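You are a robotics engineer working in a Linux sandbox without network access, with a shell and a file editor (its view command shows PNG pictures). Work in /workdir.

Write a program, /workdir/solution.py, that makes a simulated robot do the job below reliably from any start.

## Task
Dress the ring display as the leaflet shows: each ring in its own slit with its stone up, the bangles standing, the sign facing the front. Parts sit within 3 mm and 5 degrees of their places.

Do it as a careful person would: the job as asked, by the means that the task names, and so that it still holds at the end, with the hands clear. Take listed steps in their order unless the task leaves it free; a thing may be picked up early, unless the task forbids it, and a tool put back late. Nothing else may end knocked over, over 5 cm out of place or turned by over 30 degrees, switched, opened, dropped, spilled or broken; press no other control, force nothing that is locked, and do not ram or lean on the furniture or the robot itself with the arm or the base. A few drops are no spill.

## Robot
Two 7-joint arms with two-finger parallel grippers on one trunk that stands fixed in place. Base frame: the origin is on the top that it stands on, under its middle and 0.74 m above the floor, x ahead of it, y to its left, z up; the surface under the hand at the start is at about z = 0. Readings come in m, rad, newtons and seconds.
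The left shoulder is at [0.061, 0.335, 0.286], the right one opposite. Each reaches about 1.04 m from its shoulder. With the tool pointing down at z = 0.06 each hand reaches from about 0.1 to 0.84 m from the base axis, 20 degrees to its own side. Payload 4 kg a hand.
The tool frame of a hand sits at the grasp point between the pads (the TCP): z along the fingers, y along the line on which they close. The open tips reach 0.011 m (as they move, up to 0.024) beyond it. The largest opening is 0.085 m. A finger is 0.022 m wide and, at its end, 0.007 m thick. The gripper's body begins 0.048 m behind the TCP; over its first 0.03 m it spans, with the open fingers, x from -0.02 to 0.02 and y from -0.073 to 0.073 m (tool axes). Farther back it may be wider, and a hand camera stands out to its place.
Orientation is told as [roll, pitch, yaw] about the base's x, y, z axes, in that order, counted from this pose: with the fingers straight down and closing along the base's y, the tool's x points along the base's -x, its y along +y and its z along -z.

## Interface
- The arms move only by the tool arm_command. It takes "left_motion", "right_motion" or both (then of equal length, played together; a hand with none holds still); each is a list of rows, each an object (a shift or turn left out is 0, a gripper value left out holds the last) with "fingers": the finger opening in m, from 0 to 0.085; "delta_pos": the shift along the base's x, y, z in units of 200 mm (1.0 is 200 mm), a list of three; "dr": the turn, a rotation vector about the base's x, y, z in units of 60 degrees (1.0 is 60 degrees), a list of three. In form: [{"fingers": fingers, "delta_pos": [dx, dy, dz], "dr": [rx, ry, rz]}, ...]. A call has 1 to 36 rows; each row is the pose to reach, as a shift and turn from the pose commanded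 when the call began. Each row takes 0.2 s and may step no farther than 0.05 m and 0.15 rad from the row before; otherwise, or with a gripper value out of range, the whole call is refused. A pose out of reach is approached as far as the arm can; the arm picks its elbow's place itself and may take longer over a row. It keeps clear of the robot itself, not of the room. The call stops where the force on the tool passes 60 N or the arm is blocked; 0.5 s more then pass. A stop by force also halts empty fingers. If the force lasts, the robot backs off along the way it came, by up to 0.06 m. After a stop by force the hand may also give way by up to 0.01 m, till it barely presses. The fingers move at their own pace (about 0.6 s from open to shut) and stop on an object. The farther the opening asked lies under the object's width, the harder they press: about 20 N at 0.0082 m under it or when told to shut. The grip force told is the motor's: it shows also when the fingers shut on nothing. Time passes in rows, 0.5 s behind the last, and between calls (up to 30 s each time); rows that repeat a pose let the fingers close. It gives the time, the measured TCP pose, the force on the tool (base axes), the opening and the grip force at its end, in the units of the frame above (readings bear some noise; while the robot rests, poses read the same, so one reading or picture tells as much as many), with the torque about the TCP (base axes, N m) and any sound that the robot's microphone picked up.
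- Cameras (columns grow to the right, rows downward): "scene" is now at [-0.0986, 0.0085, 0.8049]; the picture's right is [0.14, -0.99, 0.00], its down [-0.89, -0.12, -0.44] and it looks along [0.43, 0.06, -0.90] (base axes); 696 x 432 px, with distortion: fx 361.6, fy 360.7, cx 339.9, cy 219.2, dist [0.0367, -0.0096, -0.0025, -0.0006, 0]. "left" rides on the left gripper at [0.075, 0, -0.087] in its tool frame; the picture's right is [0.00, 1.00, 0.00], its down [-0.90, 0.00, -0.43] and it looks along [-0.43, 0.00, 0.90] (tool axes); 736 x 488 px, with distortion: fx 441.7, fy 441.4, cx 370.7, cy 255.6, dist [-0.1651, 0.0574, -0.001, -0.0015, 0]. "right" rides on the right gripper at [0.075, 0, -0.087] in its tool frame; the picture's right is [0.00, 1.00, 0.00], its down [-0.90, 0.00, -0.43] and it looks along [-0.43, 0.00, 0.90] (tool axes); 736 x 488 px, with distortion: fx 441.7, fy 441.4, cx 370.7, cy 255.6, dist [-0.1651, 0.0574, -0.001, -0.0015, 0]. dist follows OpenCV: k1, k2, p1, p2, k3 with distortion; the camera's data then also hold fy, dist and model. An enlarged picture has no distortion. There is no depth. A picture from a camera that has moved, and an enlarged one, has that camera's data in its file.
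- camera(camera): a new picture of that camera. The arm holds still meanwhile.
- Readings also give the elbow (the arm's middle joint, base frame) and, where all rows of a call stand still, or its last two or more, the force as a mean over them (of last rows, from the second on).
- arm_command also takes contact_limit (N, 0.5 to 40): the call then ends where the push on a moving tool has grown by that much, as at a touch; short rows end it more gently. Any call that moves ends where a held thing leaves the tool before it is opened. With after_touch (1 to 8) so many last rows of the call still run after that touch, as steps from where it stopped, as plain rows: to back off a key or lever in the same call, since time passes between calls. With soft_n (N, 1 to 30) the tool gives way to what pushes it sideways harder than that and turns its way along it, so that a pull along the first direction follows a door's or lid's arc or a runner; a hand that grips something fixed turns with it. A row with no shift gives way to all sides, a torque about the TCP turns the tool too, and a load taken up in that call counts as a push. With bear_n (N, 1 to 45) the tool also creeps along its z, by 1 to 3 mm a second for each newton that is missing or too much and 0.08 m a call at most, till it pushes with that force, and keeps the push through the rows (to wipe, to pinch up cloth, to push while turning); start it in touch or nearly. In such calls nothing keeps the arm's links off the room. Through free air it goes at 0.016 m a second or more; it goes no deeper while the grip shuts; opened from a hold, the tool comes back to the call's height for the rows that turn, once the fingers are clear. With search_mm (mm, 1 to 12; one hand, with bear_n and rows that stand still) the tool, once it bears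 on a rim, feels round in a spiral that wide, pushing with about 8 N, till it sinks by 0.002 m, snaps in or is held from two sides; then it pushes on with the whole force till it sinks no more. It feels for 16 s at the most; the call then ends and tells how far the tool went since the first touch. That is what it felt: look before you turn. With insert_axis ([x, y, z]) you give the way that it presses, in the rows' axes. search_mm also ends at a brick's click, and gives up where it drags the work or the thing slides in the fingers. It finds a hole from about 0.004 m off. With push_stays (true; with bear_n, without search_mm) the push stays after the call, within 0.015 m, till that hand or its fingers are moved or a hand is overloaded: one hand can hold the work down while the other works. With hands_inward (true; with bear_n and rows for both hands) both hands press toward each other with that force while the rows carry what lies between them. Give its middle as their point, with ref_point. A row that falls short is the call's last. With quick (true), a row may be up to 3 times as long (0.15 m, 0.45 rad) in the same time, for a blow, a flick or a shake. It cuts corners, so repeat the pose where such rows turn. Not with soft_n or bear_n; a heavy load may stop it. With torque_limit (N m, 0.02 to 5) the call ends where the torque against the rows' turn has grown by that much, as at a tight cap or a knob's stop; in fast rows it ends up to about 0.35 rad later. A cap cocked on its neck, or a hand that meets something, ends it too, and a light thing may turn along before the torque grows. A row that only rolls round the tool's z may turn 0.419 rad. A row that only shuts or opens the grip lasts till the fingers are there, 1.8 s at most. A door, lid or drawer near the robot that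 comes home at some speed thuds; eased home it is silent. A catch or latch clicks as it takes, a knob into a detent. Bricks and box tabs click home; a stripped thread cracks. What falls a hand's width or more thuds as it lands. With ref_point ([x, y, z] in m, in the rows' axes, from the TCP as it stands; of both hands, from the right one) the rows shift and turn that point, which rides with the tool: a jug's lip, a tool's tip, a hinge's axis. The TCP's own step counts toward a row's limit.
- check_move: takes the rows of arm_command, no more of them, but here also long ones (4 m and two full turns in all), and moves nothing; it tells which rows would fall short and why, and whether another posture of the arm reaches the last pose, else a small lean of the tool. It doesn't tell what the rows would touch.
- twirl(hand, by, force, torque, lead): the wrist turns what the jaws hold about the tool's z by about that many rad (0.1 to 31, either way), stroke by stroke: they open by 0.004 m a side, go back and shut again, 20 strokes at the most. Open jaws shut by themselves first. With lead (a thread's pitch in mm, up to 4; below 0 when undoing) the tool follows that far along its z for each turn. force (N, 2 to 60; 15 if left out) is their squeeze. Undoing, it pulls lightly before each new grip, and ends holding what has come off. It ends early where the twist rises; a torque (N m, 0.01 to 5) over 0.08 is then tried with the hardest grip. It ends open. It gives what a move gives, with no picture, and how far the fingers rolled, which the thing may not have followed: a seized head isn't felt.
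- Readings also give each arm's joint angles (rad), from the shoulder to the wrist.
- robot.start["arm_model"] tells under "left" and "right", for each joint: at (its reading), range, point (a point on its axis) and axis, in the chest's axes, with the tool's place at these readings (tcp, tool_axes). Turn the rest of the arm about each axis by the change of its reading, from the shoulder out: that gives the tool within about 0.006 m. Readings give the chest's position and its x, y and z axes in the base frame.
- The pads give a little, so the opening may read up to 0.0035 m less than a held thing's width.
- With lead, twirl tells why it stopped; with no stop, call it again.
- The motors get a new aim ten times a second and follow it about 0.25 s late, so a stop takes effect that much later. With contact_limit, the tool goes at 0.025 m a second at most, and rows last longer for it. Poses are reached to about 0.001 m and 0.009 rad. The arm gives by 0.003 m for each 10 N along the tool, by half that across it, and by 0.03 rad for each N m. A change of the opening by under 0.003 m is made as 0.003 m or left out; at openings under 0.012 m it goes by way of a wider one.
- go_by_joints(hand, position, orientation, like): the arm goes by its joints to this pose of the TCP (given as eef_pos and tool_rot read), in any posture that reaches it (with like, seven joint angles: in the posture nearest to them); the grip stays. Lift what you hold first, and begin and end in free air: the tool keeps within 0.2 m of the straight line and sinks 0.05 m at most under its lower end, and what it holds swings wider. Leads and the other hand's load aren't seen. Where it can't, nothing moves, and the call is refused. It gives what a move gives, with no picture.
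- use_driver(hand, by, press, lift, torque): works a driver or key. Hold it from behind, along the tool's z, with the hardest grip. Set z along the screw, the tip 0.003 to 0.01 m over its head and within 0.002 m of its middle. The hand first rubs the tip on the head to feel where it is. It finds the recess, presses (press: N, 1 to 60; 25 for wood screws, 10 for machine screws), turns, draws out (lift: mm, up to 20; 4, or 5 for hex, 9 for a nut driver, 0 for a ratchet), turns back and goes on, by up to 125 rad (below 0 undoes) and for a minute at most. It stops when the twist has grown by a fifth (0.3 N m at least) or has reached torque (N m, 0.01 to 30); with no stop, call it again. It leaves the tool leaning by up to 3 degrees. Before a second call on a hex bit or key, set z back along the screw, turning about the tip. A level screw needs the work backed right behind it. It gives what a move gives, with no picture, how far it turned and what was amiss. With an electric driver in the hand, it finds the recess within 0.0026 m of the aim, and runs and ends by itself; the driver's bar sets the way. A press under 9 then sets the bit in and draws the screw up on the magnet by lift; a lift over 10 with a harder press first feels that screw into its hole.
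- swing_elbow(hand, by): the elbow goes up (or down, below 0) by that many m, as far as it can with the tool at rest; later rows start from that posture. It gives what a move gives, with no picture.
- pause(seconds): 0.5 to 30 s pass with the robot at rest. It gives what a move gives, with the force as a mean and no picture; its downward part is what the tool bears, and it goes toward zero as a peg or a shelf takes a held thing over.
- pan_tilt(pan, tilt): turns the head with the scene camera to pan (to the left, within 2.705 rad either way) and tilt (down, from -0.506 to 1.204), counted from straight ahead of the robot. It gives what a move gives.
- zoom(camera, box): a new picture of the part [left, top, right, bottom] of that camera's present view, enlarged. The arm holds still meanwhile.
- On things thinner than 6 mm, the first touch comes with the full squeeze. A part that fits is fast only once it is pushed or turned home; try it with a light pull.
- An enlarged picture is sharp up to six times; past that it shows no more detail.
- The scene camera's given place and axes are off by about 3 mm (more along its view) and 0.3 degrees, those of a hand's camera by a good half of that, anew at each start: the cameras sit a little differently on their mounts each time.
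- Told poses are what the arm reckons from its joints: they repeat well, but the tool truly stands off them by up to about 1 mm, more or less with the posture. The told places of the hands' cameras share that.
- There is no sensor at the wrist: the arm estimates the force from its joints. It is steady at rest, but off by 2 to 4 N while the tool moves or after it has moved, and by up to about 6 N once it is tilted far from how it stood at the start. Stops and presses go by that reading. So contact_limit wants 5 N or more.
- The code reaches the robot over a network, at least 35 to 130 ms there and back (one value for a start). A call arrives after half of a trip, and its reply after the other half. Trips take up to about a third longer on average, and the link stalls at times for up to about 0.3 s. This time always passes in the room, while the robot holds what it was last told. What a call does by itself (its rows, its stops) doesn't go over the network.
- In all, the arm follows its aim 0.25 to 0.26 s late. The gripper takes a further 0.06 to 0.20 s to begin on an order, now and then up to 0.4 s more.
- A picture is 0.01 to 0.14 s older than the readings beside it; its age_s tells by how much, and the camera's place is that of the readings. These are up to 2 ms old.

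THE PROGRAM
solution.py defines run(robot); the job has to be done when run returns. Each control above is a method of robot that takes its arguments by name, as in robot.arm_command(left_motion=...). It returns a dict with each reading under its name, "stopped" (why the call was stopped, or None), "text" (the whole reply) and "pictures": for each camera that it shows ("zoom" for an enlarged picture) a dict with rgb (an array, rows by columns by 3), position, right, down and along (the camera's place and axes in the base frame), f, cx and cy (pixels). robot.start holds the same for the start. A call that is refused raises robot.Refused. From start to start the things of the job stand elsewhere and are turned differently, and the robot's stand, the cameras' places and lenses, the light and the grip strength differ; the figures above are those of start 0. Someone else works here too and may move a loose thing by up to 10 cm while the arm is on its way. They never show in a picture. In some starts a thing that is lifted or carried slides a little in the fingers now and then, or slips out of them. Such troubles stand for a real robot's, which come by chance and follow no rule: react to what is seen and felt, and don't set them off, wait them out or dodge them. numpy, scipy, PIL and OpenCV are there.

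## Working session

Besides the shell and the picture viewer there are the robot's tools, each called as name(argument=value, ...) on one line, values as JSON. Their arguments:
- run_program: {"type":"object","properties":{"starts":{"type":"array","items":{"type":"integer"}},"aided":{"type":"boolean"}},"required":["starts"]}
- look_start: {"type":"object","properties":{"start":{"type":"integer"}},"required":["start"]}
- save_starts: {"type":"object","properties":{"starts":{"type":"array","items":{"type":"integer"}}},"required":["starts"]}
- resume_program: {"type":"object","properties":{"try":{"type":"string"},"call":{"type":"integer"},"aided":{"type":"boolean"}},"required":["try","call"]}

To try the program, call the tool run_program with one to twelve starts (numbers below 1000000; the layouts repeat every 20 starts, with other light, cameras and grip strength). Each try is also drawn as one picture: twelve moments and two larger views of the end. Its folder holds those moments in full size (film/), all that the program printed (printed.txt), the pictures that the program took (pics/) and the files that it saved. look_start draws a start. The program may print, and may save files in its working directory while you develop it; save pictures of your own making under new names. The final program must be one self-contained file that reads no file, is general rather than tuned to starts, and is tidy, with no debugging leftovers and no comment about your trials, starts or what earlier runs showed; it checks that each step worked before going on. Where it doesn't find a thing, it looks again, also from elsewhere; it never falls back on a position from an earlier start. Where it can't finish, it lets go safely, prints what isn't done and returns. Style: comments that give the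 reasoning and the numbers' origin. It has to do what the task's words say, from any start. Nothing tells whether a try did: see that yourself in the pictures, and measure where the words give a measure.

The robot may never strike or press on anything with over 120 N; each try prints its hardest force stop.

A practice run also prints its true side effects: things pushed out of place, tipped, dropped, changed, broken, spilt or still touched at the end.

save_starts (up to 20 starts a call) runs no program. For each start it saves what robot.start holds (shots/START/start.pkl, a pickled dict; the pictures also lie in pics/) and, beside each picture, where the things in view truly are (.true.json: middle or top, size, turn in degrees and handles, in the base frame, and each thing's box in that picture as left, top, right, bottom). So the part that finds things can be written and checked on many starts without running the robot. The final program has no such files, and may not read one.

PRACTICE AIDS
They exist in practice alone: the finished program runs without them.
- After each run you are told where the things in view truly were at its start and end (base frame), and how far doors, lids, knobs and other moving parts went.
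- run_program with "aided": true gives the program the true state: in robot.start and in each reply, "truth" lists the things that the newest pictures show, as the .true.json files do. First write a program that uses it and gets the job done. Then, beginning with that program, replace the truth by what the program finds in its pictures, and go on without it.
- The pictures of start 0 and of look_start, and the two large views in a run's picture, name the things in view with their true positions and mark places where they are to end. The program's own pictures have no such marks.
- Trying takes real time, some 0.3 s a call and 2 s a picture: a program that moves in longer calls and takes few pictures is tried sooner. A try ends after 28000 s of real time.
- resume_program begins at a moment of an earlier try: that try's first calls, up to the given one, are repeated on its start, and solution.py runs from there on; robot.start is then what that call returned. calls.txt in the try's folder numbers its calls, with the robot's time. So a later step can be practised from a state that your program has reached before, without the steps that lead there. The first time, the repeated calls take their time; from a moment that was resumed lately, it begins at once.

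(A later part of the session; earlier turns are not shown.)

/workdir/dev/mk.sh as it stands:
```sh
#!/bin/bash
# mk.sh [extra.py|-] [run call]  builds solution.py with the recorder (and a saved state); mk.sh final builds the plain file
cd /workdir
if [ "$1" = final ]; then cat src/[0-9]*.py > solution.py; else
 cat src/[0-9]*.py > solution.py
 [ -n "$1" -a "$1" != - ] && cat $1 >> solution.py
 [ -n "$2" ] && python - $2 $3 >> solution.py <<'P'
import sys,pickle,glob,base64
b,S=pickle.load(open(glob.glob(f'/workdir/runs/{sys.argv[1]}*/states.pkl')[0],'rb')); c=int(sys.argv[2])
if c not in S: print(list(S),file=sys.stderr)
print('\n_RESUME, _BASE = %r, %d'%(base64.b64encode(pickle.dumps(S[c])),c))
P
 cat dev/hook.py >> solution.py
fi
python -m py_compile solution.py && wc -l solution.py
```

```bash
cd /workdir; cat src/70_table.py src/80_planner.py
```

```text
# ---------------------------------------------------------------- what is on the table

WORK_AREA = (40, -640, 560, 580)
# The table top, the arms' pedestals and the head's mast.
FIXED = [box((-200, 900), 900, (-50, 0)), box((-70, 35), 40, (0, 900))] + [
    part + (60, y, 0) for y in (-330, 330) for part in (box(48, 24, (0, 345)), box(36, 36, (0, 345)), box(24, 48, (0, 345)))]


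class Table:
    def __init__(self, robot):
        self.robot = robot
        self.stand, self.leaflet, self.basket = Thing("stand", STAND), Thing("leaflet", LEAFLET), Thing("basket", BASKET)
        self.parts = leaflet_steps(self.stand)
        self.background = None      # the scene camera's first view, less the parts

    def things(self, without=None):
        return [thing for thing in [self.stand, self.leaflet, self.basket] + self.parts
                if thing.pose is not None and thing is not without]

    def near(self, point, without=None):
        """The things that can hide some of a part at this point."""
        return [thing for thing in self.things(without) if norm(thing.pose[:3, 3] - point) < thing.shape.radius + 90]

    def obstacles(self, without=None):
        if self.stand.pose is None:
            # Before the first look: nothing stands over 120 high but the leaflet at the back.
            room = placed_boxes(np.eye(4), np.array([box((0, 900), 900, (0, 120)), box((400, 900), 450, (0, 270))]))
        else:
            # The table stands in a corner, with walls to the left and behind.
            room = placed_boxes(self.stand.pose, np.array([box(900, (640, 900), 900), box((430, 900), 900, 900)]))
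        return np.vstack([placed_boxes(np.eye(4), np.array(FIXED)), room]
                         + [thing.solids() for thing in self.things(without)])

    def clutter(self, without):
        """The obstacles that stand above the felt."""
        solids = self.obstacles(without)
        return solids[solids[:, 0, 2] > DECK_TOP + FELT]

    def zoom(self, wide, points):
        pixels = wide.project(points) - BORDER
        size = np.array(wide.usable.shape[::-1]) - 2 * BORDER
        corner_box = [*np.clip(pixels.min(0), 0, size - 20), *np.clip(pixels.max(0), 20, size)]
        return View.of(self.robot.zoom(camera="scene", box=[int(edge) for edge in corner_box])["pictures"]["zoom"])

    def survey(self):
        """Look over the table with the scene camera: check what is known, find what is not."""
        self.robot.pan_tilt(pan=0., tilt=1.2)
        wide = View.of(self.robot.camera(camera="scene")["pictures"]["scene"])
        xs, ys = np.linspace(*WORK_AREA[::2], 3), np.linspace(*WORK_AREA[1::2], 5)
        tiles = [self.zoom(wide, corners(box((x0 - 12, x1 + 12), (y0 - 12, y1 + 12), (20, 20))))
                 for x0, x1 in zip(xs, xs[1:]) for y0, y1 in zip(ys, ys[1:])]
        view = overhead(tiles, WORK_AREA, 20, 0.7)
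        guesses = sweep(DECK, view, pose(DECK_TOP * Z, np.arange(-45, 46, 5)[:, None] * DEG * Z), 8)[:3]
        found = fit(STAND, [view], guesses, 5, DEG) if guesses else None
        if found is None or found.quality < 0.45:
            raise Trouble("the deck is not to be seen")
        if self.stand.pose is None:
            # The camera judges distance worst, but the stand is known to lie flat on the table.
            self.stand.pose = pose(view.at_height(view.project(found.pose[None, :3, 3])[0], np.array(DECK_TOP)),
                                   rotvec(found.pose) * Z)
        correction = self.stand.pose @ inv(found.pose)
        if self.leaflet.pose is None:
            behind = self.zoom(wide, apply(self.stand.pose, corners(box((150, 360), 330, (-20, 260)))))
            behind.camera, wide.camera = correction @ behind.camera, correction @ wide.camera
            self.find_neighbours(behind, wide)
        view.camera = correction @ view.camera
        view = overhead([view], WORK_AREA, 20, 0.7)
        view.white = self.deck_colour(view)
        self.blank_neighbours(view)
        for part in self.parts:
            # A host is mostly hidden by what sits in it, but is vouched for by that too.
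            if part.pose is not None and not any(other.done and other.place.host is part for other in self.parts):
                self.confirm(part, view)
        self.search(view, self.background)
        if self.background is None:
            self.background = unexplained(view, [part for part in self.parts if part.pose is not None])

    def confirm(self, part, view):
        """A part that seems to have moved needs a closer look; one that is gone, a search."""
        evidence, found = self.weigh(part, view, part.pose, turn=5 * DEG)
        moved = norm(apply(found.pose - part.pose, part.shape.tinted), axis=1).mean()
        if found.coverage > 0.25 and (evidence == -np.inf or moved > 2.5):
            part.lose()

    def find_neighbours(self, behind, wide):
        """The leaflet leans back by 30 degrees behind the board; the basket is to its right."""
        def spread(xs, ys, z):
            return self.stand.pose @ np.array([pose((x, y, z - DECK_TOP), turn * DEG * Z)
                                               for x in xs for y in ys for turn in (-6, 0, 6)])

        guesses = spread(range(170, 261, 30), range(-150, 151, 30), 2) @ pose(turn=29 * DEG * Y)
        self.leaflet.pose = fit(LEAFLET, [behind], guesses, (20, 20, 2), (0.01, 0.02, 0.07)).pose
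        guesses = spread(range(95, 216, 30), range(-560, -469, 30), 0)
        self.basket.pose = fit(BASKET, [wide], guesses, (20, 20, 2), (0.005, 0.005, 0.07)).pose

    def blank_neighbours(self, view):
        view.blank(apply(self.leaflet.pose, corners(box(0, 212, (-2, 303)))))
        view.blank(apply(self.basket.pose, corners(box(136, 111, (0, 90)))))

    def deck_colour(self, view):
        """The median colour of the deck's rim, which no part covers."""
        pixels = view.project(apply(self.stand.pose, rim(box(69, 116, 0), 5)[:, :3]))
        return np.median(lookup(view.rgb, pixels[view.shows(pixels)]), axis=0)

    def weigh(self, part, view, guess, shift=0.8, turn=2 * DEG, tries=12, strict=True):
        """Fit a part near a guess, and tell how much speaks for its being there."""
        found = fit(part.shape, [view], guess, shift, turn, self.near(guess[:3, 3], part), tries)
        if strict and not part.plausible(found, [view]):
            return -np.inf, found
        doubt = 0.15 * sum(norm(found.pose[:3, 3] - at) < 12 for at in part.missed)
        return found.score * min(found.variety / 0.3, 1) + TINT * part.match(view, found.pose) - doubt, found

    def vacant(self, part, at):
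        """Whether a part at this pose would be clear of the other parts, slots aside."""
        others = [other for other in self.parts if other.pose is not None and other is not part]
        hosts = [other for other in others if other.shape is part.place.host.shape
                 and norm(at[:2, 3] - other.pose[:2, 3]) < other.shape.radius]
        solids = [other.solids() for other in others if other not in hosts]
        return not solids or clearance(placed_boxes(at[None], part.shape.solids), np.vstack(solids), 1)[0] > -2

    def ready(self, part):
        """Whether the part's place is there and free."""
        host = part.place.host
        return (host is self.stand or host.done) and self.vacant(part, part.place.pose)

    def seats(self, part):
        """The free places, in the holders and on the deck, that are made for such a part."""
        places = [Place(self.stand, pose(home), part.kind.sunk) for home in part.kind.homes]
        places += [other.place for other in self.parts
                   if other.sort == part.sort and other.place.host.pose is not None]
        return [place for place in places if self.vacant(part, place.pose)]

    def search(self, view, background=None):
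        """Look for the lost parts in an overhead view: upright in the slots first, then anywhere."""
        def take_best(tries, least):
            evidence, found = max(tries, key=lambda one: one[0], default=(-np.inf, None))
            if evidence > least:
                part.pose = found.pose

        def in_seats(count):
            return [self.weigh(part, view, guess, turn=5 * DEG) for seat in self.seats(part)
                    for guess in part.seated(seat.pose)[:count] if part.match(view, guess) > 0.4]

        for part in self.parts:
            if part.pose is None and part.kind.homes:
                take_best(in_seats(1), 0.2)
        fresh = view if background is None else view.keeping(~steady(view, background))
        for part in self.parts:
            if part.pose is None:
                rest = unexplained(fresh, [thing for thing in [self.stand] + self.parts if thing.pose is not None])
                hints = sweep(part.shape, rest, part.kind.stances, part.kind.blur, part.colour)[:12]
                rough = [self.weigh(part, rest, self.rested(part, hint, view.eye), (3, 3, 1.5), 6 * DEG, strict=False)
                         for hint in hints]
                # A closer try at the first hint and at the best two of the rough fits.
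                rough = rough[:1] + sorted(rough[1:], key=lambda one: -one[0])[:2]
                tries = [self.weigh(part, rest, self.rested(part, found.pose, view.eye), (3, 3, 1.5), 8 * DEG, 60)
                         for _, found in rough]
                take_best([one for one in tries + in_seats(None) if self.vacant(part, one[1].pose)], 0.15)

    def ground(self, point):
        """The height of the table, the felt or the deck under a point."""
        enter, leave = ray_spans(apply(inv(self.stand.pose), point[None]), -Z[None], STAND.solids)
        return point[2] - enter[(leave > enter) & (leave > 0)].min(initial=point[2])

    def lying(self, part, at):
        """The pose nearest to `at` in which the part would lie at rest on the ground."""
        rests = (part.kind.rests[:, None] @ part.kind.turns).reshape(-1, 4, 4)
        ups = rests[:, 2, :3] @ at[:3, :3].T
        rest = ups[:, 2].argmax()
        height = self.ground(at[:3, 3] + 3 * Z) + rests[rest, 2, 3]
        return nudged(at, (height - at[2, 3]) * Z, swing(ups[rest], Z))

    def suited(self, part, grip):
        """The grip for the part as it lies now: a flat one is taken from straight above, on the ground."""
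        tool = part.pose @ grip.tool
        if not grip.flat or angle_between(tool[:3, 2], -Z) > 40 * DEG:
            return grip
        tips = tool @ pose(tip(grip.width) * Z)
        ground = max(self.ground(tips[:3, 3] + 4 * Z + side * grip.width / 2 * tips[:3, 1]) for side in (1, -1))
        tips = nudged(tips, (ground + 0.5 - tips[2, 3]) * Z, swing(tips[:3, 2], -Z))
        return replace(grip, tool=inv(part.pose) @ tips @ pose(-tip(grip.width) * Z))

    def rested(self, part, guess, eye):
        """The guess moved along the line of sight until the part rests on something."""
        way = unit(guess[:3, 3] - eye)
        poses = nudged(guess, np.arange(25, -60, -1)[:, None] * way)
        free = clearance(placed_boxes(poses, part.shape.solids), self.obstacles(part), 1) > -1.5
        return poses[free.argmax()] if free.any() else guess


# ---------------------------------------------------------------- choosing grips

@dataclass
class Plan:
    """How an arm takes a part and where it brings it: to a place, or to the other hand's grip."""
    arm: Arm
    grip: Grip
    goal: np.ndarray        # the part's pose there
    place: Place = None
    next_grip: Grip = None


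def hand_room(tools, gap, obstacles):
    """The room round a hand at these poses. It is taken 2 mm back, since it may well end
    near the ground, but not near a wall."""
    return clearance(placed_boxes(tools @ pose(-2 * Z), hand_boxes(gap)), obstacles, 5)


def opening(tool, width, obstacles):
    """As wide an opening round a part as its neighbours allow."""
    gaps = [min(width + 2 * spare, OPEN) for spare in (6, 5, 4, 3, 2)]
    rooms = [hand_room(tool[None], gap, obstacles)[0] for gap in gaps]
    return next(gap for gap, room in zip(gaps, rooms) if room > min(2.5, rooms[-1] - 0.4))


class Planner:
    def __init__(self, table, arms):
        self.table, self.arms = table, arms

    def rate(self, part, poses, grips, steepest=45 * DEG):
        """The cost of each arm's holding the part at each pose by each grip; inf where it cannot."""
        tools = (poses[:, None] @ np.array([grip.tool for grip in grips])).reshape(-1, 4, 4)
        widths = np.tile([grip.width for grip in grips], len(poses))
        lean = angle_between(tools[:, :3, 2], -Z)
        costs = np.full((len(self.arms), len(tools)), np.inf)
        upright = lean < steepest
        if upright.any():
            costs[:, upright] = [arm.effort(tools[upright]) + (lean[upright] / (15 * DEG)) ** 2 for arm in self.arms]
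        obstacles, possible = self.table.obstacles(part), np.isfinite(costs).any(0)
        for width in set(widths[possible]):
            which = possible & (widths == width)
            room = hand_room(tools[which], width + 4, obstacles)
            costs[:, which] += np.where(room > 1, 1.5 * (5 - room), np.inf)
        return costs.reshape(len(self.arms), len(poses), len(grips))

    def plan(self, part):
        """The best way on for a part: to its place, else to the other hand, else to a refuge."""
        holding = [arm.load is part for arm in self.arms]
        if any(holding):
            arm = self.arms[holding.index(True)]
            grips, taking = [Grip(inv(arm.hold), arm.gap)], np.where(holding, 0, np.inf)[:, None]
        else:
            grips = [self.table.suited(part, grip) for grip in part.kind.grips]
            # An arm that is at work goes on, unless the other does clearly better.
            taking = (self.rate(part, part.pose[None], grips)[:, 0] + [grip.cost for grip in grips]
                      + [[2 * arm.parked] for arm in self.arms])
            possible = np.isfinite(taking).any(0)
            grips, taking = list(np.array(grips)[possible]), taking[:, possible]
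        plan = None
        if grips and self.table.ready(part):
            plan = self.direct(part, grips, taking, [part.place]) or self.handover(part, grips, taking)
        if grips and not plan:
            plan = self.direct(part, grips, taking, self.refuges(part))
        if not plan:
            raise Trouble(f"no grip or no way for the {part.name}")
        return plan

    def direct(self, part, grips, taking, places):
        if not places:
            return None
        turns = part.kind.turns
        goals = np.vstack([nudged(place.pose, place.drop * Z) @ turns for place in places])
        costs = self.rate(part, goals, grips) + taking[:, None]
        costs += np.repeat([place.cost for place in places], len(turns))[:, None]
        if np.isinf(costs).all():
            return None
        arm, goal, grip = np.unravel_index(costs.argmin(), costs.shape)
        return Plan(self.arms[arm], grips[grip], goals[goal], places[goal // len(turns)])

    def handover(self, part, grips, taking):
        seconds = [grip for grip in part.kind.grips if not grip.flat]
        goals = nudged(part.place.pose, part.place.drop * Z) @ part.kind.turns
        putting = self.rate(part, goals, seconds).min(1) + [grip.cost for grip in seconds]
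        ways = [np.array([grip.tool[:3, 2] for grip in some]) for some in (grips, seconds)]
        # The hands meet in a V of about a right angle.
        spread = (angle_between(ways[0][:, None], ways[1]) - np.pi / 2) / (30 * DEG)
        costs = taking[:, :, None] + putting[::-1, None] + np.where(abs(spread) < 1, 2 * spread ** 2, np.inf)
        for rank in np.argsort(costs, axis=None)[:min(np.isfinite(costs).sum(), 300)]:
            giver, first, second = np.unravel_index(rank, costs.shape)
            meeting = self.meeting(part, giver, grips[first], seconds[second])
            if meeting is not None:
                return Plan(self.arms[giver], grips[first], meeting, next_grip=seconds[second])
        return None

    def meeting(self, part, giver, first, second):
        """A pose in the air at which one hand can take the part from the other, or None.
        The hands form a V, each leaning toward its own side."""
        ways = first.tool[:3, 2], second.tool[:3, 2]
        hands = [placed_boxes(grip.tool, hand_boxes(grip.width + 9)) for grip in (first, second)]
        if clearance(hands[0][None], hands[1], 5)[0] < 2.5:
            return None
        up, left = -unit(ways[0] + ways[1]), unit(ways[1] - ways[0]) * np.sign(self.arms[giver].shoulder[1])
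        level = np.eye(4)
        level[:3, :3] = [np.cross(left, up), left, up]
        poses = np.array([pose((x, y, z), turn * DEG * Z) @ level for x in (260, 310, 360) for y in (-70, 0, 70)
                          for z in (90, 120, 160, 200) for turn in (-25, 0, 25)])
        costs = self.rate(part, poses, [first, second], 65 * DEG)
        costs = costs[giver, :, 0] + costs[1 - giver, :, 1] + poses[:, 2, 3] / 40
        # Both hands need room to come and go.
        obstacles = self.table.obstacles(part)
        for grip in (first, second):
            costs[clearance(placed_boxes(poses @ grip.tool, hand_boxes(OPEN)), obstacles, 20) < 15] = np.inf
        return poses[costs.argmin()] if np.isfinite(costs).any() else None

    def open_spots(self, part):
        """The points on the felt that have most room round them."""
        spots = apply(self.table.stand.pose, grid(range(-50, 101, 25), range(-300, 301, 25), [FELT]))
        room = clearance(placed_boxes(pose(spots + 3 * Z), box(1, 1, 1)[None]), self.table.clutter(part), 110)
        room -= 0.03 * norm(spots[:, :2] - HUB, axis=1)
        return spots[np.argsort(-room)[:3]]

    def refuges(self, part):
        """Where a part can wait: in a free slot of its holder, or lying in the open on the felt."""
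        stand = self.table.stand
        slots = [seat for seat in self.table.seats(part) if seat.host is stand and part.kind.homes]
        spots = [inv(stand.pose) @ pose(spot) @ rest for spot in self.open_spots(part) for rest in part.kind.rests]
        return slots + [Place(stand, spot, cost=4) for spot in spots if self.table.vacant(part, stand.pose @ spot)]
```

```bash
cd /workdir; cat src/90_job.py; cat dev/hook.py dev/ev.sh
```

```text
# ---------------------------------------------------------------- the job

TOUCH = 6       # N; the force reading wanders by up to 4 while the tool moves
PATIENCE = 7    # tries at one part before the others get their turn
ROUNDS = 3      # of such tries, before it is given up


class Job:
    def __init__(self, robot):
        self.table = Table(robot)
        self.arms = [Arm(robot, side) for side in ("left", "right")]
        self.planner = Planner(self.table, self.arms)
        self.fumbles = 0    # troubles in a row with something in the fingers

    # ---- getting about

    def other(self, arm):
        return self.arms[arm is self.arms[0]]

    def obstacles(self, arm, without=None):
        other = self.other(arm)
        return np.vstack([self.table.obstacles(without or arm.load), placed_boxes(other.pose, hand_boxes(other.gap))])

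    def travel(self, arm, *goals):
        """Go to the first of the goals to which there is a way."""
        for goal in goals:
            poses = arm.route(goal, self.obstacles(arm))
            if poses is not None:
                return arm.follow(poses)
            arm.failed.append(goal)
        if arm.aim[2, 3] < 200:
            # Backing out gives the next try more room to start from.
            arm.go(arm.aim @ pose(-25 * Z), 10, 2 * TOUCH)
        raise Trouble(f"no way for the {arm.side} arm")

    def park(self, arm):
        """High at its own side, out of the way of the other arm and of the scene camera."""
        if not arm.parked:
            self.travel(arm, *[pose((x, np.sign(arm.shoulder[1]) * y, 450), turn * Z) @ DOWN
                               for x in (240, 300) for y in (455, 380) for turn in (np.pi, 0)])
            arm.parked = True

    def calibrate(self, arm):
        """Before an arm's first work its camera is checked against its fingers and the deck."""
        self.park(self.other(arm))
        arm.fingers(OPEN)
        self.travel(arm, *[self.table.stand.pose @ pose((x, 0, z), turn * Z) @ DOWN
                           for turn in (np.pi, 0) for x, z in ((-10, 75), (30, 110))])
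        for gap in (OPEN, 60, 40):
            arm.fingers(gap)
            picture = arm.picture()
            if arm.calibrate(picture):
                break
        view = arm.view(picture)
        if not self.anchor(arm, view, 5):
            arm.go(nudged(arm.aim, (10, 10, 10)))
            raise Trouble(f"the {arm.side} camera does not make out the deck")
        arm.white = self.table.deck_colour(view)

    # ---- seeing

    def hiding(self, arm, part):
        """What may hide some of a part from an arm's camera."""
        other = self.other(arm)
        hand = [] if other.parked else [Thing("hand", Shape([BAND], finger_boxes(other.gap)), other.pose)]
        return self.table.near(part.pose[:3, 3], part) + hand

    def anchor(self, arm, view, slack=1.2):
        """Bring the view and the arm's readings into agreement with the stand, if enough of it shows."""
        stand = self.table.stand
        others = [part for part in self.table.parts if part.pose is not None and apart(part.pose, arm.pose)[0] < 250]
        found = fit(STAND, [view], stand.pose, slack, 0.25 * DEG, others, tries=int(10 * slack))
        if found.quality < 0.45 or found.coverage < 0.08:
            return False
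        correction = stand.pose @ inv(found.pose)
        view.camera = correction @ view.camera
        arm.shift((correction @ arm.pose - arm.pose)[:3, 3])
        return True

    def look(self, arm):
        view = arm.look()
        self.anchor(arm, view)
        return view

    def see(self, arm, part, views, shift, turn):
        """Measure a part in an arm's views; it is lost if it is not there."""
        others, kind = self.hiding(arm, part), part.kind
        fits = [fit(part.shape, views, part.pose, shift, turn, others, 60)]
        # A seat or the ground fixes a part better than a picture can, unless the picture speaks against that.
        seats = [seat.pose for seat in self.table.seats(part) if apart(seat.pose, part.pose)[0] < 6]
        if seats:
            fits.append(fit(part.shape, views, part.seated(seats[0]), kind.play[:3], np.array(kind.play[3:]) * DEG,
                            others, 20, seats[0][:3, :3]))
        elif part not in self.held():
            lying = self.table.lying(part, fits[0].pose)
            distance, angle = apart(lying, fits[0].pose)
            if distance < 4 and angle < 15 * DEG:
                fits.append(fit(part.shape, views, lying, (2, 2, 0.4), np.array([0.7, 0.7, 4]) * DEG, others))
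        found = fits[-1] if fits[-1].score > fits[0].score - 0.03 * len(views) else fits[0]
        if not part.plausible(found, views):
            part.missed.append(part.pose[:3, 3])
            part.lose()
            raise Trouble(f"the {part.name} is not where it was")
        part.pose = found.pose
        part.done = part.sits()

    def see_host(self, arm, host, view):
        """A host has some play in its own place, and is pushed about by what goes into it."""
        if host is not self.table.stand:
            found = fit(host.shape, [view], host.pose, (0.6, 0.6, 0.02), np.array([0.02, 0.02, 0.7]) * DEG,
                        self.hiding(arm, host))
            if found.coverage > 0.1 and found.quality > 0.8 * host.kind.least:
                host.pose = found.pose
            elif found.coverage > 0.3:
                host.lose()
                raise Trouble(f"the {host.name} is not where it was")

    def see_load(self, arm, view):
        """Measure how the part lies in the fingers. They fix it sideways, but it can slide and swing."""
        part, axes = arm.load, arm.pose[:3, :3]
        pivot = apply(inv(arm.hold), (tip(arm.gap) - 3) * Z[None])[0]

        def near(guesses, slide, tilt, tries):
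            return fit(part.shape, [view], guesses, (slide, 0.3, slide), np.array([4, tilt, 2]) * DEG,
                       (), tries, axes, pivot)

        close, wide = near(part.pose, 1, 2, 24), near(part.pose, 5, 10, 90)
        found = wide if wide.score > close.score + 0.04 else close
        if found.quality < part.kind.least:
            slid = [nudged(part.pose @ pose(pivot), axes @ (x, 0, 3), axes @ Y * tilt * DEG) @ pose(-pivot)
                    for x in np.array([-0.4, 0, 0.4]) * part.shape.radius for tilt in range(-60, 61, 20)]
            found = max(found, near(slid, 5, 10, 126), key=lambda one: one.score)
        if found.quality < 0.8 * part.kind.least:
            raise Trouble(f"the {part.name} is not to be seen between the fingers")
        arm.hold, part.pose = inv(arm.pose) @ found.pose, found.pose

    def bring(self, arm, at):
        """Carry the load to a pose and measure it there. Returns the view."""
        tool = at @ inv(arm.hold)
        self.travel(arm, tool @ pose((0, 5, -10)))
        earlier = arm.look()
        arm.go(tool, 5, TOUCH)
        view = self.look(arm)
        # What has kept its place in the picture moves with the hand.
        self.see_load(arm, view.keeping(steady(view, earlier)))
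        return view

    def survey(self):
        for arm in self.arms:
            self.park(arm)
        self.table.survey()

    def find(self, part):
        """Survey the table; if the part does not show, go over the table with a hand's camera."""
        self.survey()
        last = HUB if part.last is None else part.last[:2, 3]
        spots = sorted(grid((220, 400), range(-450, 451, 180), [0])[:, :2], key=lambda spot: norm(spot - last))
        for spot in [last] + spots:
            if part.pose is None:
                self.search_from(*spot)
        if part.pose is None:
            part.tries += PATIENCE - 2
            raise Trouble(f"the {part.name} is not to be found")

    def search_from(self, x, y):
        tools = pose((x, y, 170), np.arange(8)[:, None] * np.pi / 4 * Z) @ DOWN
        costs = np.array([arm.effort(tools) + 2 * arm.parked for arm in self.arms])
        costs[:, hand_room(tools, OPEN, self.table.obstacles()) < 5] = np.inf
        if np.isfinite(costs).any():
            which, tool = np.unravel_index(costs.argmin(), costs.shape)
            arm = self.arms[which]
            self.park(self.other(arm))
            arm.fingers(OPEN)
            self.travel(arm, tools[tool])
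            view = overhead([self.look(arm)], (x - 220, y - 220, x + 220, y + 220), 20, 0.7)
            self.table.blank_neighbours(view)
            self.table.search(view)

    # ---- handling

    def check_room(self, arm, part, tool, gap):
        if hand_room(tool[None], gap, self.obstacles(arm, part))[0] < 0.3:
            arm.failed.append(tool)
            raise Trouble(f"no room for the fingers at the {part.name}")

    def approach(self, arm, part, grip):
        """Come up to the part in two steps, measuring it at each. Returns the grip as it suits the part then."""
        gap = opening(part.pose @ grip.tool, grip.width, self.obstacles(arm, part))
        arm.fingers(gap)
        # How far the tool has to stand back for the fingertips to be clear of the part.
        outline = np.vstack([corners(solid) for solid in part.shape.solids])
        clear = min(tip(gap) - apply(inv(grip.tool), outline)[:, 2].min(), 25) + 5
        self.travel(arm, part.pose @ grip.tool @ pose(-(clear + 28) * Z))
        views = [self.look(arm)]
        self.see(arm, part, views, 3, 7 * DEG)
        if not part.done:
            tool = part.pose @ self.table.suited(part, grip).tool
            if apart(tool, arm.aim)[1] > 20 * DEG:
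                raise Trouble(f"the {part.name} lies otherwise than it seemed to")
            self.check_room(arm, part, tool, gap)
            arm.go(tool @ pose(-clear * Z), 15)
            self.see(arm, part, views + [arm.look()], 1, 3 * DEG)
        return self.table.suited(part, grip)

    def grasp(self, arm, part, grip):
        tool, gap = part.pose @ grip.tool, arm.gap
        # The fingertips swing forward as they shut.
        swing_out = tip(grip.width) - tip(gap)
        touched = arm.go(tool @ pose((swing_out + 2.5) * grip.flat * Z), 2, TOUCH)
        if touched and (inv(arm.pose) @ tool)[2, 3] > 1.5:
            arm.failed.append(tool)
            arm.go(arm.aim @ pose(-25 * Z), 10)
            raise Trouble(f"the fingers met something on their way to the {part.name}")
        if touched or grip.flat:
            arm.go(arm.aim @ pose(((inv(arm.aim) @ arm.pose)[2, 3] - swing_out - 0.5) * Z))
        arm.fingers(0)
        if not max(grip.width - 3.5, 0.8) < arm.gap < grip.width + 2:
            arm.failed.append(tool)
            arm.fingers(gap)
            arm.go(arm.aim @ pose(-25 * Z), 10)
            raise Trouble(f"the fingers did not shut on the {part.name} as they should")
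        # The fingers centre the part and square it to themselves.
        hold = inv(arm.pose) @ part.pose
        arm.hold = nudged(hold, (inv(grip.tool) - hold)[1, 3] * Y, swing(hold[:3, :3] @ grip.tool[:3, 1], Y))
        arm.load, arm.shut_at = part, arm.gap

    def take(self, part, plan):
        """Take the part and lift it: slowly out of its slot, then above whatever may lie about."""
        arm = plan.arm
        self.park(self.other(arm))
        grip = self.approach(arm, part, plan.grip)
        if not part.done:
            self.grasp(arm, part, grip)
            part.tries += 1
            lowest = apply(part.pose, corners(part.shape.bounds))[:, 2].min()
            arm.go(nudged(arm.aim, 14 * Z), 4)
            arm.go(nudged(arm.aim, max(30 - lowest, 8) * Z), 15)

    def release(self, arm):
        gap = opening(arm.pose, arm.gap + 1, self.obstacles(arm))
        arm.load = None
        arm.fingers(max(gap, 13))
        arm.go(arm.aim @ pose(-30 * Z), 10)

    def put(self, plan):
        """Bring the load into the place, let it go and see how it sits."""
        arm, part, place = plan.arm, plan.arm.load, plan.place
        turn = inv(nudged(place.pose, place.drop * Z)) @ plan.goal

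        def above(height):
            return nudged(place.pose @ turn, height * Z)

        view = self.bring(arm, above(place.depth + 12))
        self.see_host(arm, place.host, view)
        distance, angle = apart(above(place.depth + 12), part.pose)
        if distance > 5 or angle > 7 * DEG:
            raise Trouble(f"the {part.name} has slid in the fingers")
        self.check_room(arm, part, above(place.drop) @ inv(arm.hold), arm.gap + 4)
        arm.go(above(place.depth + 4) @ inv(arm.hold), 5)
        arm.go(above(place.drop or -3) @ inv(arm.hold), 1.5, TOUCH)
        if part.pose[2, 3] > above(place.drop + 2.2)[2, 3]:
            arm.go(above(place.depth + 12) @ inv(arm.hold), 5)
            raise Trouble(f"the {part.name} did not go in")
        self.release(arm)
        part.pose = nudged(part.pose, -place.drop * Z)
        view = self.look(arm)
        self.see_host(arm, place.host, view)
        self.see(arm, part, [view], 1.2, 3 * DEG)

    def hand_over(self, plan):
        giver, taker, part = plan.arm, self.other(plan.arm), plan.arm.load
        self.bring(giver, plan.goal)
        self.grasp(taker, part, self.approach(taker, part, plan.next_grip))
        self.release(giver)
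        self.park(giver)

    def set_down(self, arm):
        """Lower the load, however it hangs, onto open felt until it touches, and let it go."""
        part = arm.load
        with suppress(Trouble):
            self.park(self.other(arm))
            self.travel(arm, *[nudged(arm.aim, spot + (part.shape.radius + 15) * Z - part.pose[:3, 3], turn * DEG * Z)
                               for turn in (0, 40, -40) for spot in self.planner.open_spots(part)])
        with suppress(Trouble):
            arm.go(nudged(arm.aim, -part.pose[2, 3] * Z), 3, TOUCH)
        if arm.load:
            self.release(arm)
        part.lose()

    # ---- the whole

    def held(self):
        return [arm.load for arm in self.arms if arm.load]

    def next_part(self):
        """The part in hand, else the first of the leaflet's that can be got on with."""
        waiting = [part for part in self.table.parts if not part.done and part.tries < ROUNDS * PATIENCE
                   and (part.pose is None or self.table.ready(part))]
        return min(self.held() or waiting, key=lambda part: part.tries // PATIENCE, default=None)

    def step(self, part):
        """Do the next thing for a part, from whatever state it is in."""
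        holders = [arm for arm in self.arms if arm.load is part]
        if holders and self.fumbles >= 5:
            self.set_down(holders[0])
        elif holders:
            plan = self.planner.plan(part)
            self.park(self.other(plan.arm))
            (self.put if plan.place else self.hand_over)(plan)
        elif part.pose is None:
            self.find(part)
        else:
            self.take(part, self.planner.plan(part))

    def work(self):
        while part := self.next_part():
            try:
                self.step(part)
            except Trouble as trouble:
                print(f"Trying again: {trouble}.")
                part.tries += 1
                self.fumbles += 1
            if not self.held():
                self.fumbles = 0

    def insist(self, action, *arguments):
        """Try an action a few times over. Returns whether it worked."""
        for _ in range(4):
            try:
                action(*arguments)
                return True
            except Trouble as trouble:
                print(f"Trying again: {trouble}.")
        return False

    def run(self):
        if self.insist(self.survey) and all(self.insist(self.calibrate, arm) for arm in self.arms):
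            # A survey with the hands clear tells whether everything has stayed where it was put.
            for _ in range(4):
                self.work()
                if self.insist(self.survey) and not self.next_part():
                    break
        undone = [part.name for part in self.table.parts if not part.done]
        print(f"Not done: {', '.join(undone)}." if undone else "The display is dressed.")


def run(robot):
    Job(robot).run()


# ---- development only
import pickle as _pk, time as _tm, traceback as _tb
_EV = []
class _Rec:
    def __init__(s, robot): s._r = robot; s.start = robot.start; s.Refused = robot.Refused; s.t = 0; s.n = 0; s.truth = None; s.f = open('log.pkls', 'wb'); s.add(('start', {}, robot.start))
    def add(s, x): _pk.dump(x, s.f); s.n += 1
    def __getattr__(s, name):
        def call(**kw):
            try: r = getattr(s._r, name)(**kw)
            except s.Refused as e:
                s.add((name, kw, 'REFUSED ' + str(e))); _note('REFUSED', name, e); raise
            if name == 'camera': s.truth = r.get('truth')
            q = dict(r); s.t = r.get('time', s.t)
            q['pictures'] = {k: dict(p, rgb=cv2.imencode('.png', p['rgb'])[1]) for k, p in (r.get('pictures') or {}).items() if name in ('camera', 'zoom')}
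            s.add((name, kw, q))
            if name == 'check_move' and 'fall short' in r['text']: _note('  check:', r['text'][:260].replace('\n', ' '))
            return r
        return call
def _sh(T): return 'None' if T is None else '(%.1f %.1f %.1f|%.1f %.1f %.1f)' % (*T[:3, 3], *Rotation.from_matrix(T[:3, :3]).as_euler('xyz', True))
def _note(*a): _EV.append('%4d %6.1f ' % (_REC.n - 1 + _BASE, _REC.t) + ' '.join(map(str, a))); open('events.txt', 'a').write(_EV[-1] + '\n')
def _wrap(cls, name, after=None, before=None):
    f = getattr(cls, name)
    def g(self, *a, **k):
        b = before(self, *a, **k) if before else None
        if isinstance(b, str): _note(b)
        try: r = f(self, *a, **k)
        except Trouble as e:
            if not hasattr(e, 'told'): e.told = 1; _note('TROUBLE', e)
            raise
        if after:
            m = after(self, r, b, *a, **k)
            if m: _note(m)
        return r
    setattr(cls, name, g)
_fit = fit; _FITS = []
def fit(shape, views, guesses, *a, **k):
    r = _fit(shape, views, guesses, *a, **k); _FITS.append(r); return r
_q = lambda i=-1: 'q%.2f c%.2f s%.2f' % (_FITS[i].quality, _FITS[i].coverage, _FITS[i].score)
def _rel(part):
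    if part.pose is None or part.place.host.pose is None: return ''
    d = inv(part.alike(part.place.pose)) @ part.pose
    return 'off ' + _sh(d) if norm(d[:3, 3]) < 30 else ''
def _tr(p):
    tr = _REC.truth
    if not tr or p.pose is None: return ''
    tr = tr['things'] if isinstance(tr, dict) else tr
    key = {'frame': 'frame', 'pad': 'ring pad', 'block': 'block', 'sign': 'sign'}.get(p.name, p.name.split()[0] + ' ')
    c = apply(p.pose, p.shape.bounds.mean(0)[None])[0]
    b = min([x for x in tr if key in x['name']] or [None], key=lambda x: x and norm(np.array(x['centre']) * 1000 - c))
    return 'T %s tilt %s' % ((np.array(b['centre']) * 1000).round().astype(int), b['tilt']) if b else 'T unseen'
_J = []
_wrap(Job, 'run', before=lambda s: _J.append(s))
_wrap(Planner, 'plan', after=lambda s, pl, b, p: '%s %s %s %s w%.0f c%.1f tool %s -> %s %s' % ('PUT' if pl.arm.load else 'TAKE', p.name, _sh(p.pose), pl.arm.side, pl.grip.width, pl.grip.cost, _sh(p.pose @ pl.grip.tool @ DOWN), _sh(pl.goal @ pl.grip.tool @ DOWN), ('HANDOVER ' + _sh(pl.goal @ pl.next_grip.tool @ DOWN) if pl.next_grip else '' if pl.place is p.place else 'REFUGE')))
_wrap(Job, 'anchor', after=lambda s, r, b, arm, *a: '  anchor %s %s %s bias %s' % (arm.side, r, _q(), arm.bias.round(1)))
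def _mine(p, n=3):
    k = [f for f in _FITS[-n:] if f.pose is p.pose]
    return ' / '.join(('*' if f.pose is p.pose else '') + 'q%.2f c%.2f s%.2f' % (f.quality, f.coverage, f.score) for f in _FITS[-n:])
_wrap(Job, 'see', before=lambda s, *a: len(_FITS), after=lambda s, r, b, arm, p, vs, *a: '  see %s %s %s m%.2f %s%s %s' % (p.name, _sh(p.pose), _mine(p, len(_FITS) - b), max(p.match(v, p.pose) for v in vs), 'DONE ' * p.done, _rel(p), _tr(p)))
_wrap(Job, 'see_host', before=lambda s, arm, h, v: h.pose, after=lambda s, r, b, arm, h, v: '  host d %s %s' % (_sh(inv(b) @ h.pose), _q()) if h is not s.table.stand else None)
_wrap(Job, 'see_load', before=lambda s, arm, v: (arm.hold, len(_FITS)), after=lambda s, r, b, arm, v: '  load d %s %s %s' % (_sh(inv(b[0]) @ arm.hold), _mine(arm.load, len(_FITS) - b[1]), _rel(arm.load)) + _tr(arm.load))
_wrap(Job, 'grasp', before=lambda s, arm, p, g: p.pose @ g.tool, after=lambda s, r, b, arm, p, g: '  grasp gap %.1f err %s' % (arm.gap, _sh(inv(b) @ arm.pose)))
_wrap(Job, 'set_down', before=lambda s, a: 'SET DOWN'); _wrap(Job, 'search_from', after=lambda s, r, b, x, y: 'SEARCHED %.0f %.0f lost %s' % (x, y, [p.name for p in s.table.parts if p.pose is None]))
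_wrap(Job, 'release', before=lambda s, arm: '  release %s F %s' % (_rel(arm.load), arm.force))
_wrap(Job, 'travel'); _wrap(Job, 'park'); _wrap(Job, 'put'); _wrap(Job, 'step')
_wrap(Arm, 'follow', after=lambda s, r, b, *a, **k: '  touch F %s %s' % (s.force, _rel(s.load) if s.load else '') if r else None)
_wrap(Arm, 'calibrate', after=lambda s, r, b, p: '  calibrate %s %s %s' % (s.side, _q(), s.mount[:3, 3].round(2)))
_wrap(Table, 'survey', before=lambda s: [p.pose for p in s.parts], after=lambda s, r, b: 'SURVEY ' + _sh(s.stand.pose) + ' ' + '; '.join('%s %s' % (p.name, _sh(p.pose)) for p, o in zip(s.parts, b) if p.pose is None or p.pose is not o))
_wrap(Part, 'lose', before=lambda s: '  lose %s %s' % (s.name, ' / '.join('q%.2f c%.2f v%.2f' % (f.quality, f.coverage, f.variety) for f in _FITS[-2:])))
_AF = 'bias mount parked hold failed aim shut_at white'.split()
_STATES = {}
def _save(J):
    import copy
    T = J.table
    _STATES[_REC.n - 1 + _BASE] = copy.deepcopy(dict(table={k: v for k, v in vars(T).items() if k in ()}, things=[{k: v for k, v in vars(t).items() if k in 'pose done last missed tries'.split()} for t in [T.stand, T.leaflet, T.basket] + T.parts],
        arms=[dict({k: v for k, v in vars(a).items() if k in _AF}, load=T.parts.index(a.load) if a.load else None) for a in J.arms]))
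def _restore(J, st):
    T = J.table; vars(T).update(st['table'])
    for t, d in zip([T.stand, T.leaflet, T.basket] + T.parts, st['things']): vars(t).update(d)
    for a, d in zip(J.arms, st['arms']):
        vars(a).update(d); a.load = None if d['load'] is None else T.parts[d['load']]; a.read(_REC.start)
_wrap(Job, 'step', before=lambda s, p: _save(s))
_RESUME, _BASE = globals().get('_RESUME'), globals().get('_BASE', 0)
if _RESUME and _RESUME != "none":
    import base64 as _b64
    Job.insist = (lambda f: lambda s, a, *r: True if (a.__name__ == 'calibrate' or not getattr(s, 'began', 0) and not setattr(s, 'began', 1)) else f(s, a, *r))(Job.insist)
    _wrap(Job, '__init__', after=lambda s, r, b, rb: _restore(s, _pk.loads(_b64.b64decode(_RESUME))))
_run = globals().get('experiment', run)
def run(robot):
    global _REC
    np.set_printoptions(precision=1, suppress=True, linewidth=200)
    _REC = _Rec(robot); t = _tm.time(); open('events.txt', 'w')
    if _RESUME:
        _REC.start = dict(robot.pause(seconds=0.5), pictures={k: robot.camera(camera=k)['pictures'][k] for k in ('left', 'right')}); _REC.f = open('log.pkls', 'wb'); _REC.n = 0; _REC.add(('start', {}, _REC.start)); globals()['_BASE'] += 3
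    try: _run(_REC)
    except Exception: _note(_tb.format_exc()); raise
    finally:
        _note('END real %.0f cpu %.0f' % (_tm.time() - t, _tm.process_time()))
        _REC.f.close(); _pk.dump((_BASE, _STATES), open('states.pkl', 'wb'))
#!/bin/bash
# ev.sh run from to : events without anchors
f=$(ls -d /workdir/runs/$1*|head -1)/events.txt
awk -v a=${2:-0} -v b=${3:-99999} '$1>=a && $1<=b' $f | grep -v -e '  anchor .* True' | cut -c1-${W:-200}
```

```bash
cd /workdir; dev/mk.sh -; nproc; free -g
```

```text
1880 solution.py
2
               total        used        free      shared  buff/cache   available
Mem:               3           0           3           0           0           3
Swap:              0           0           0
```

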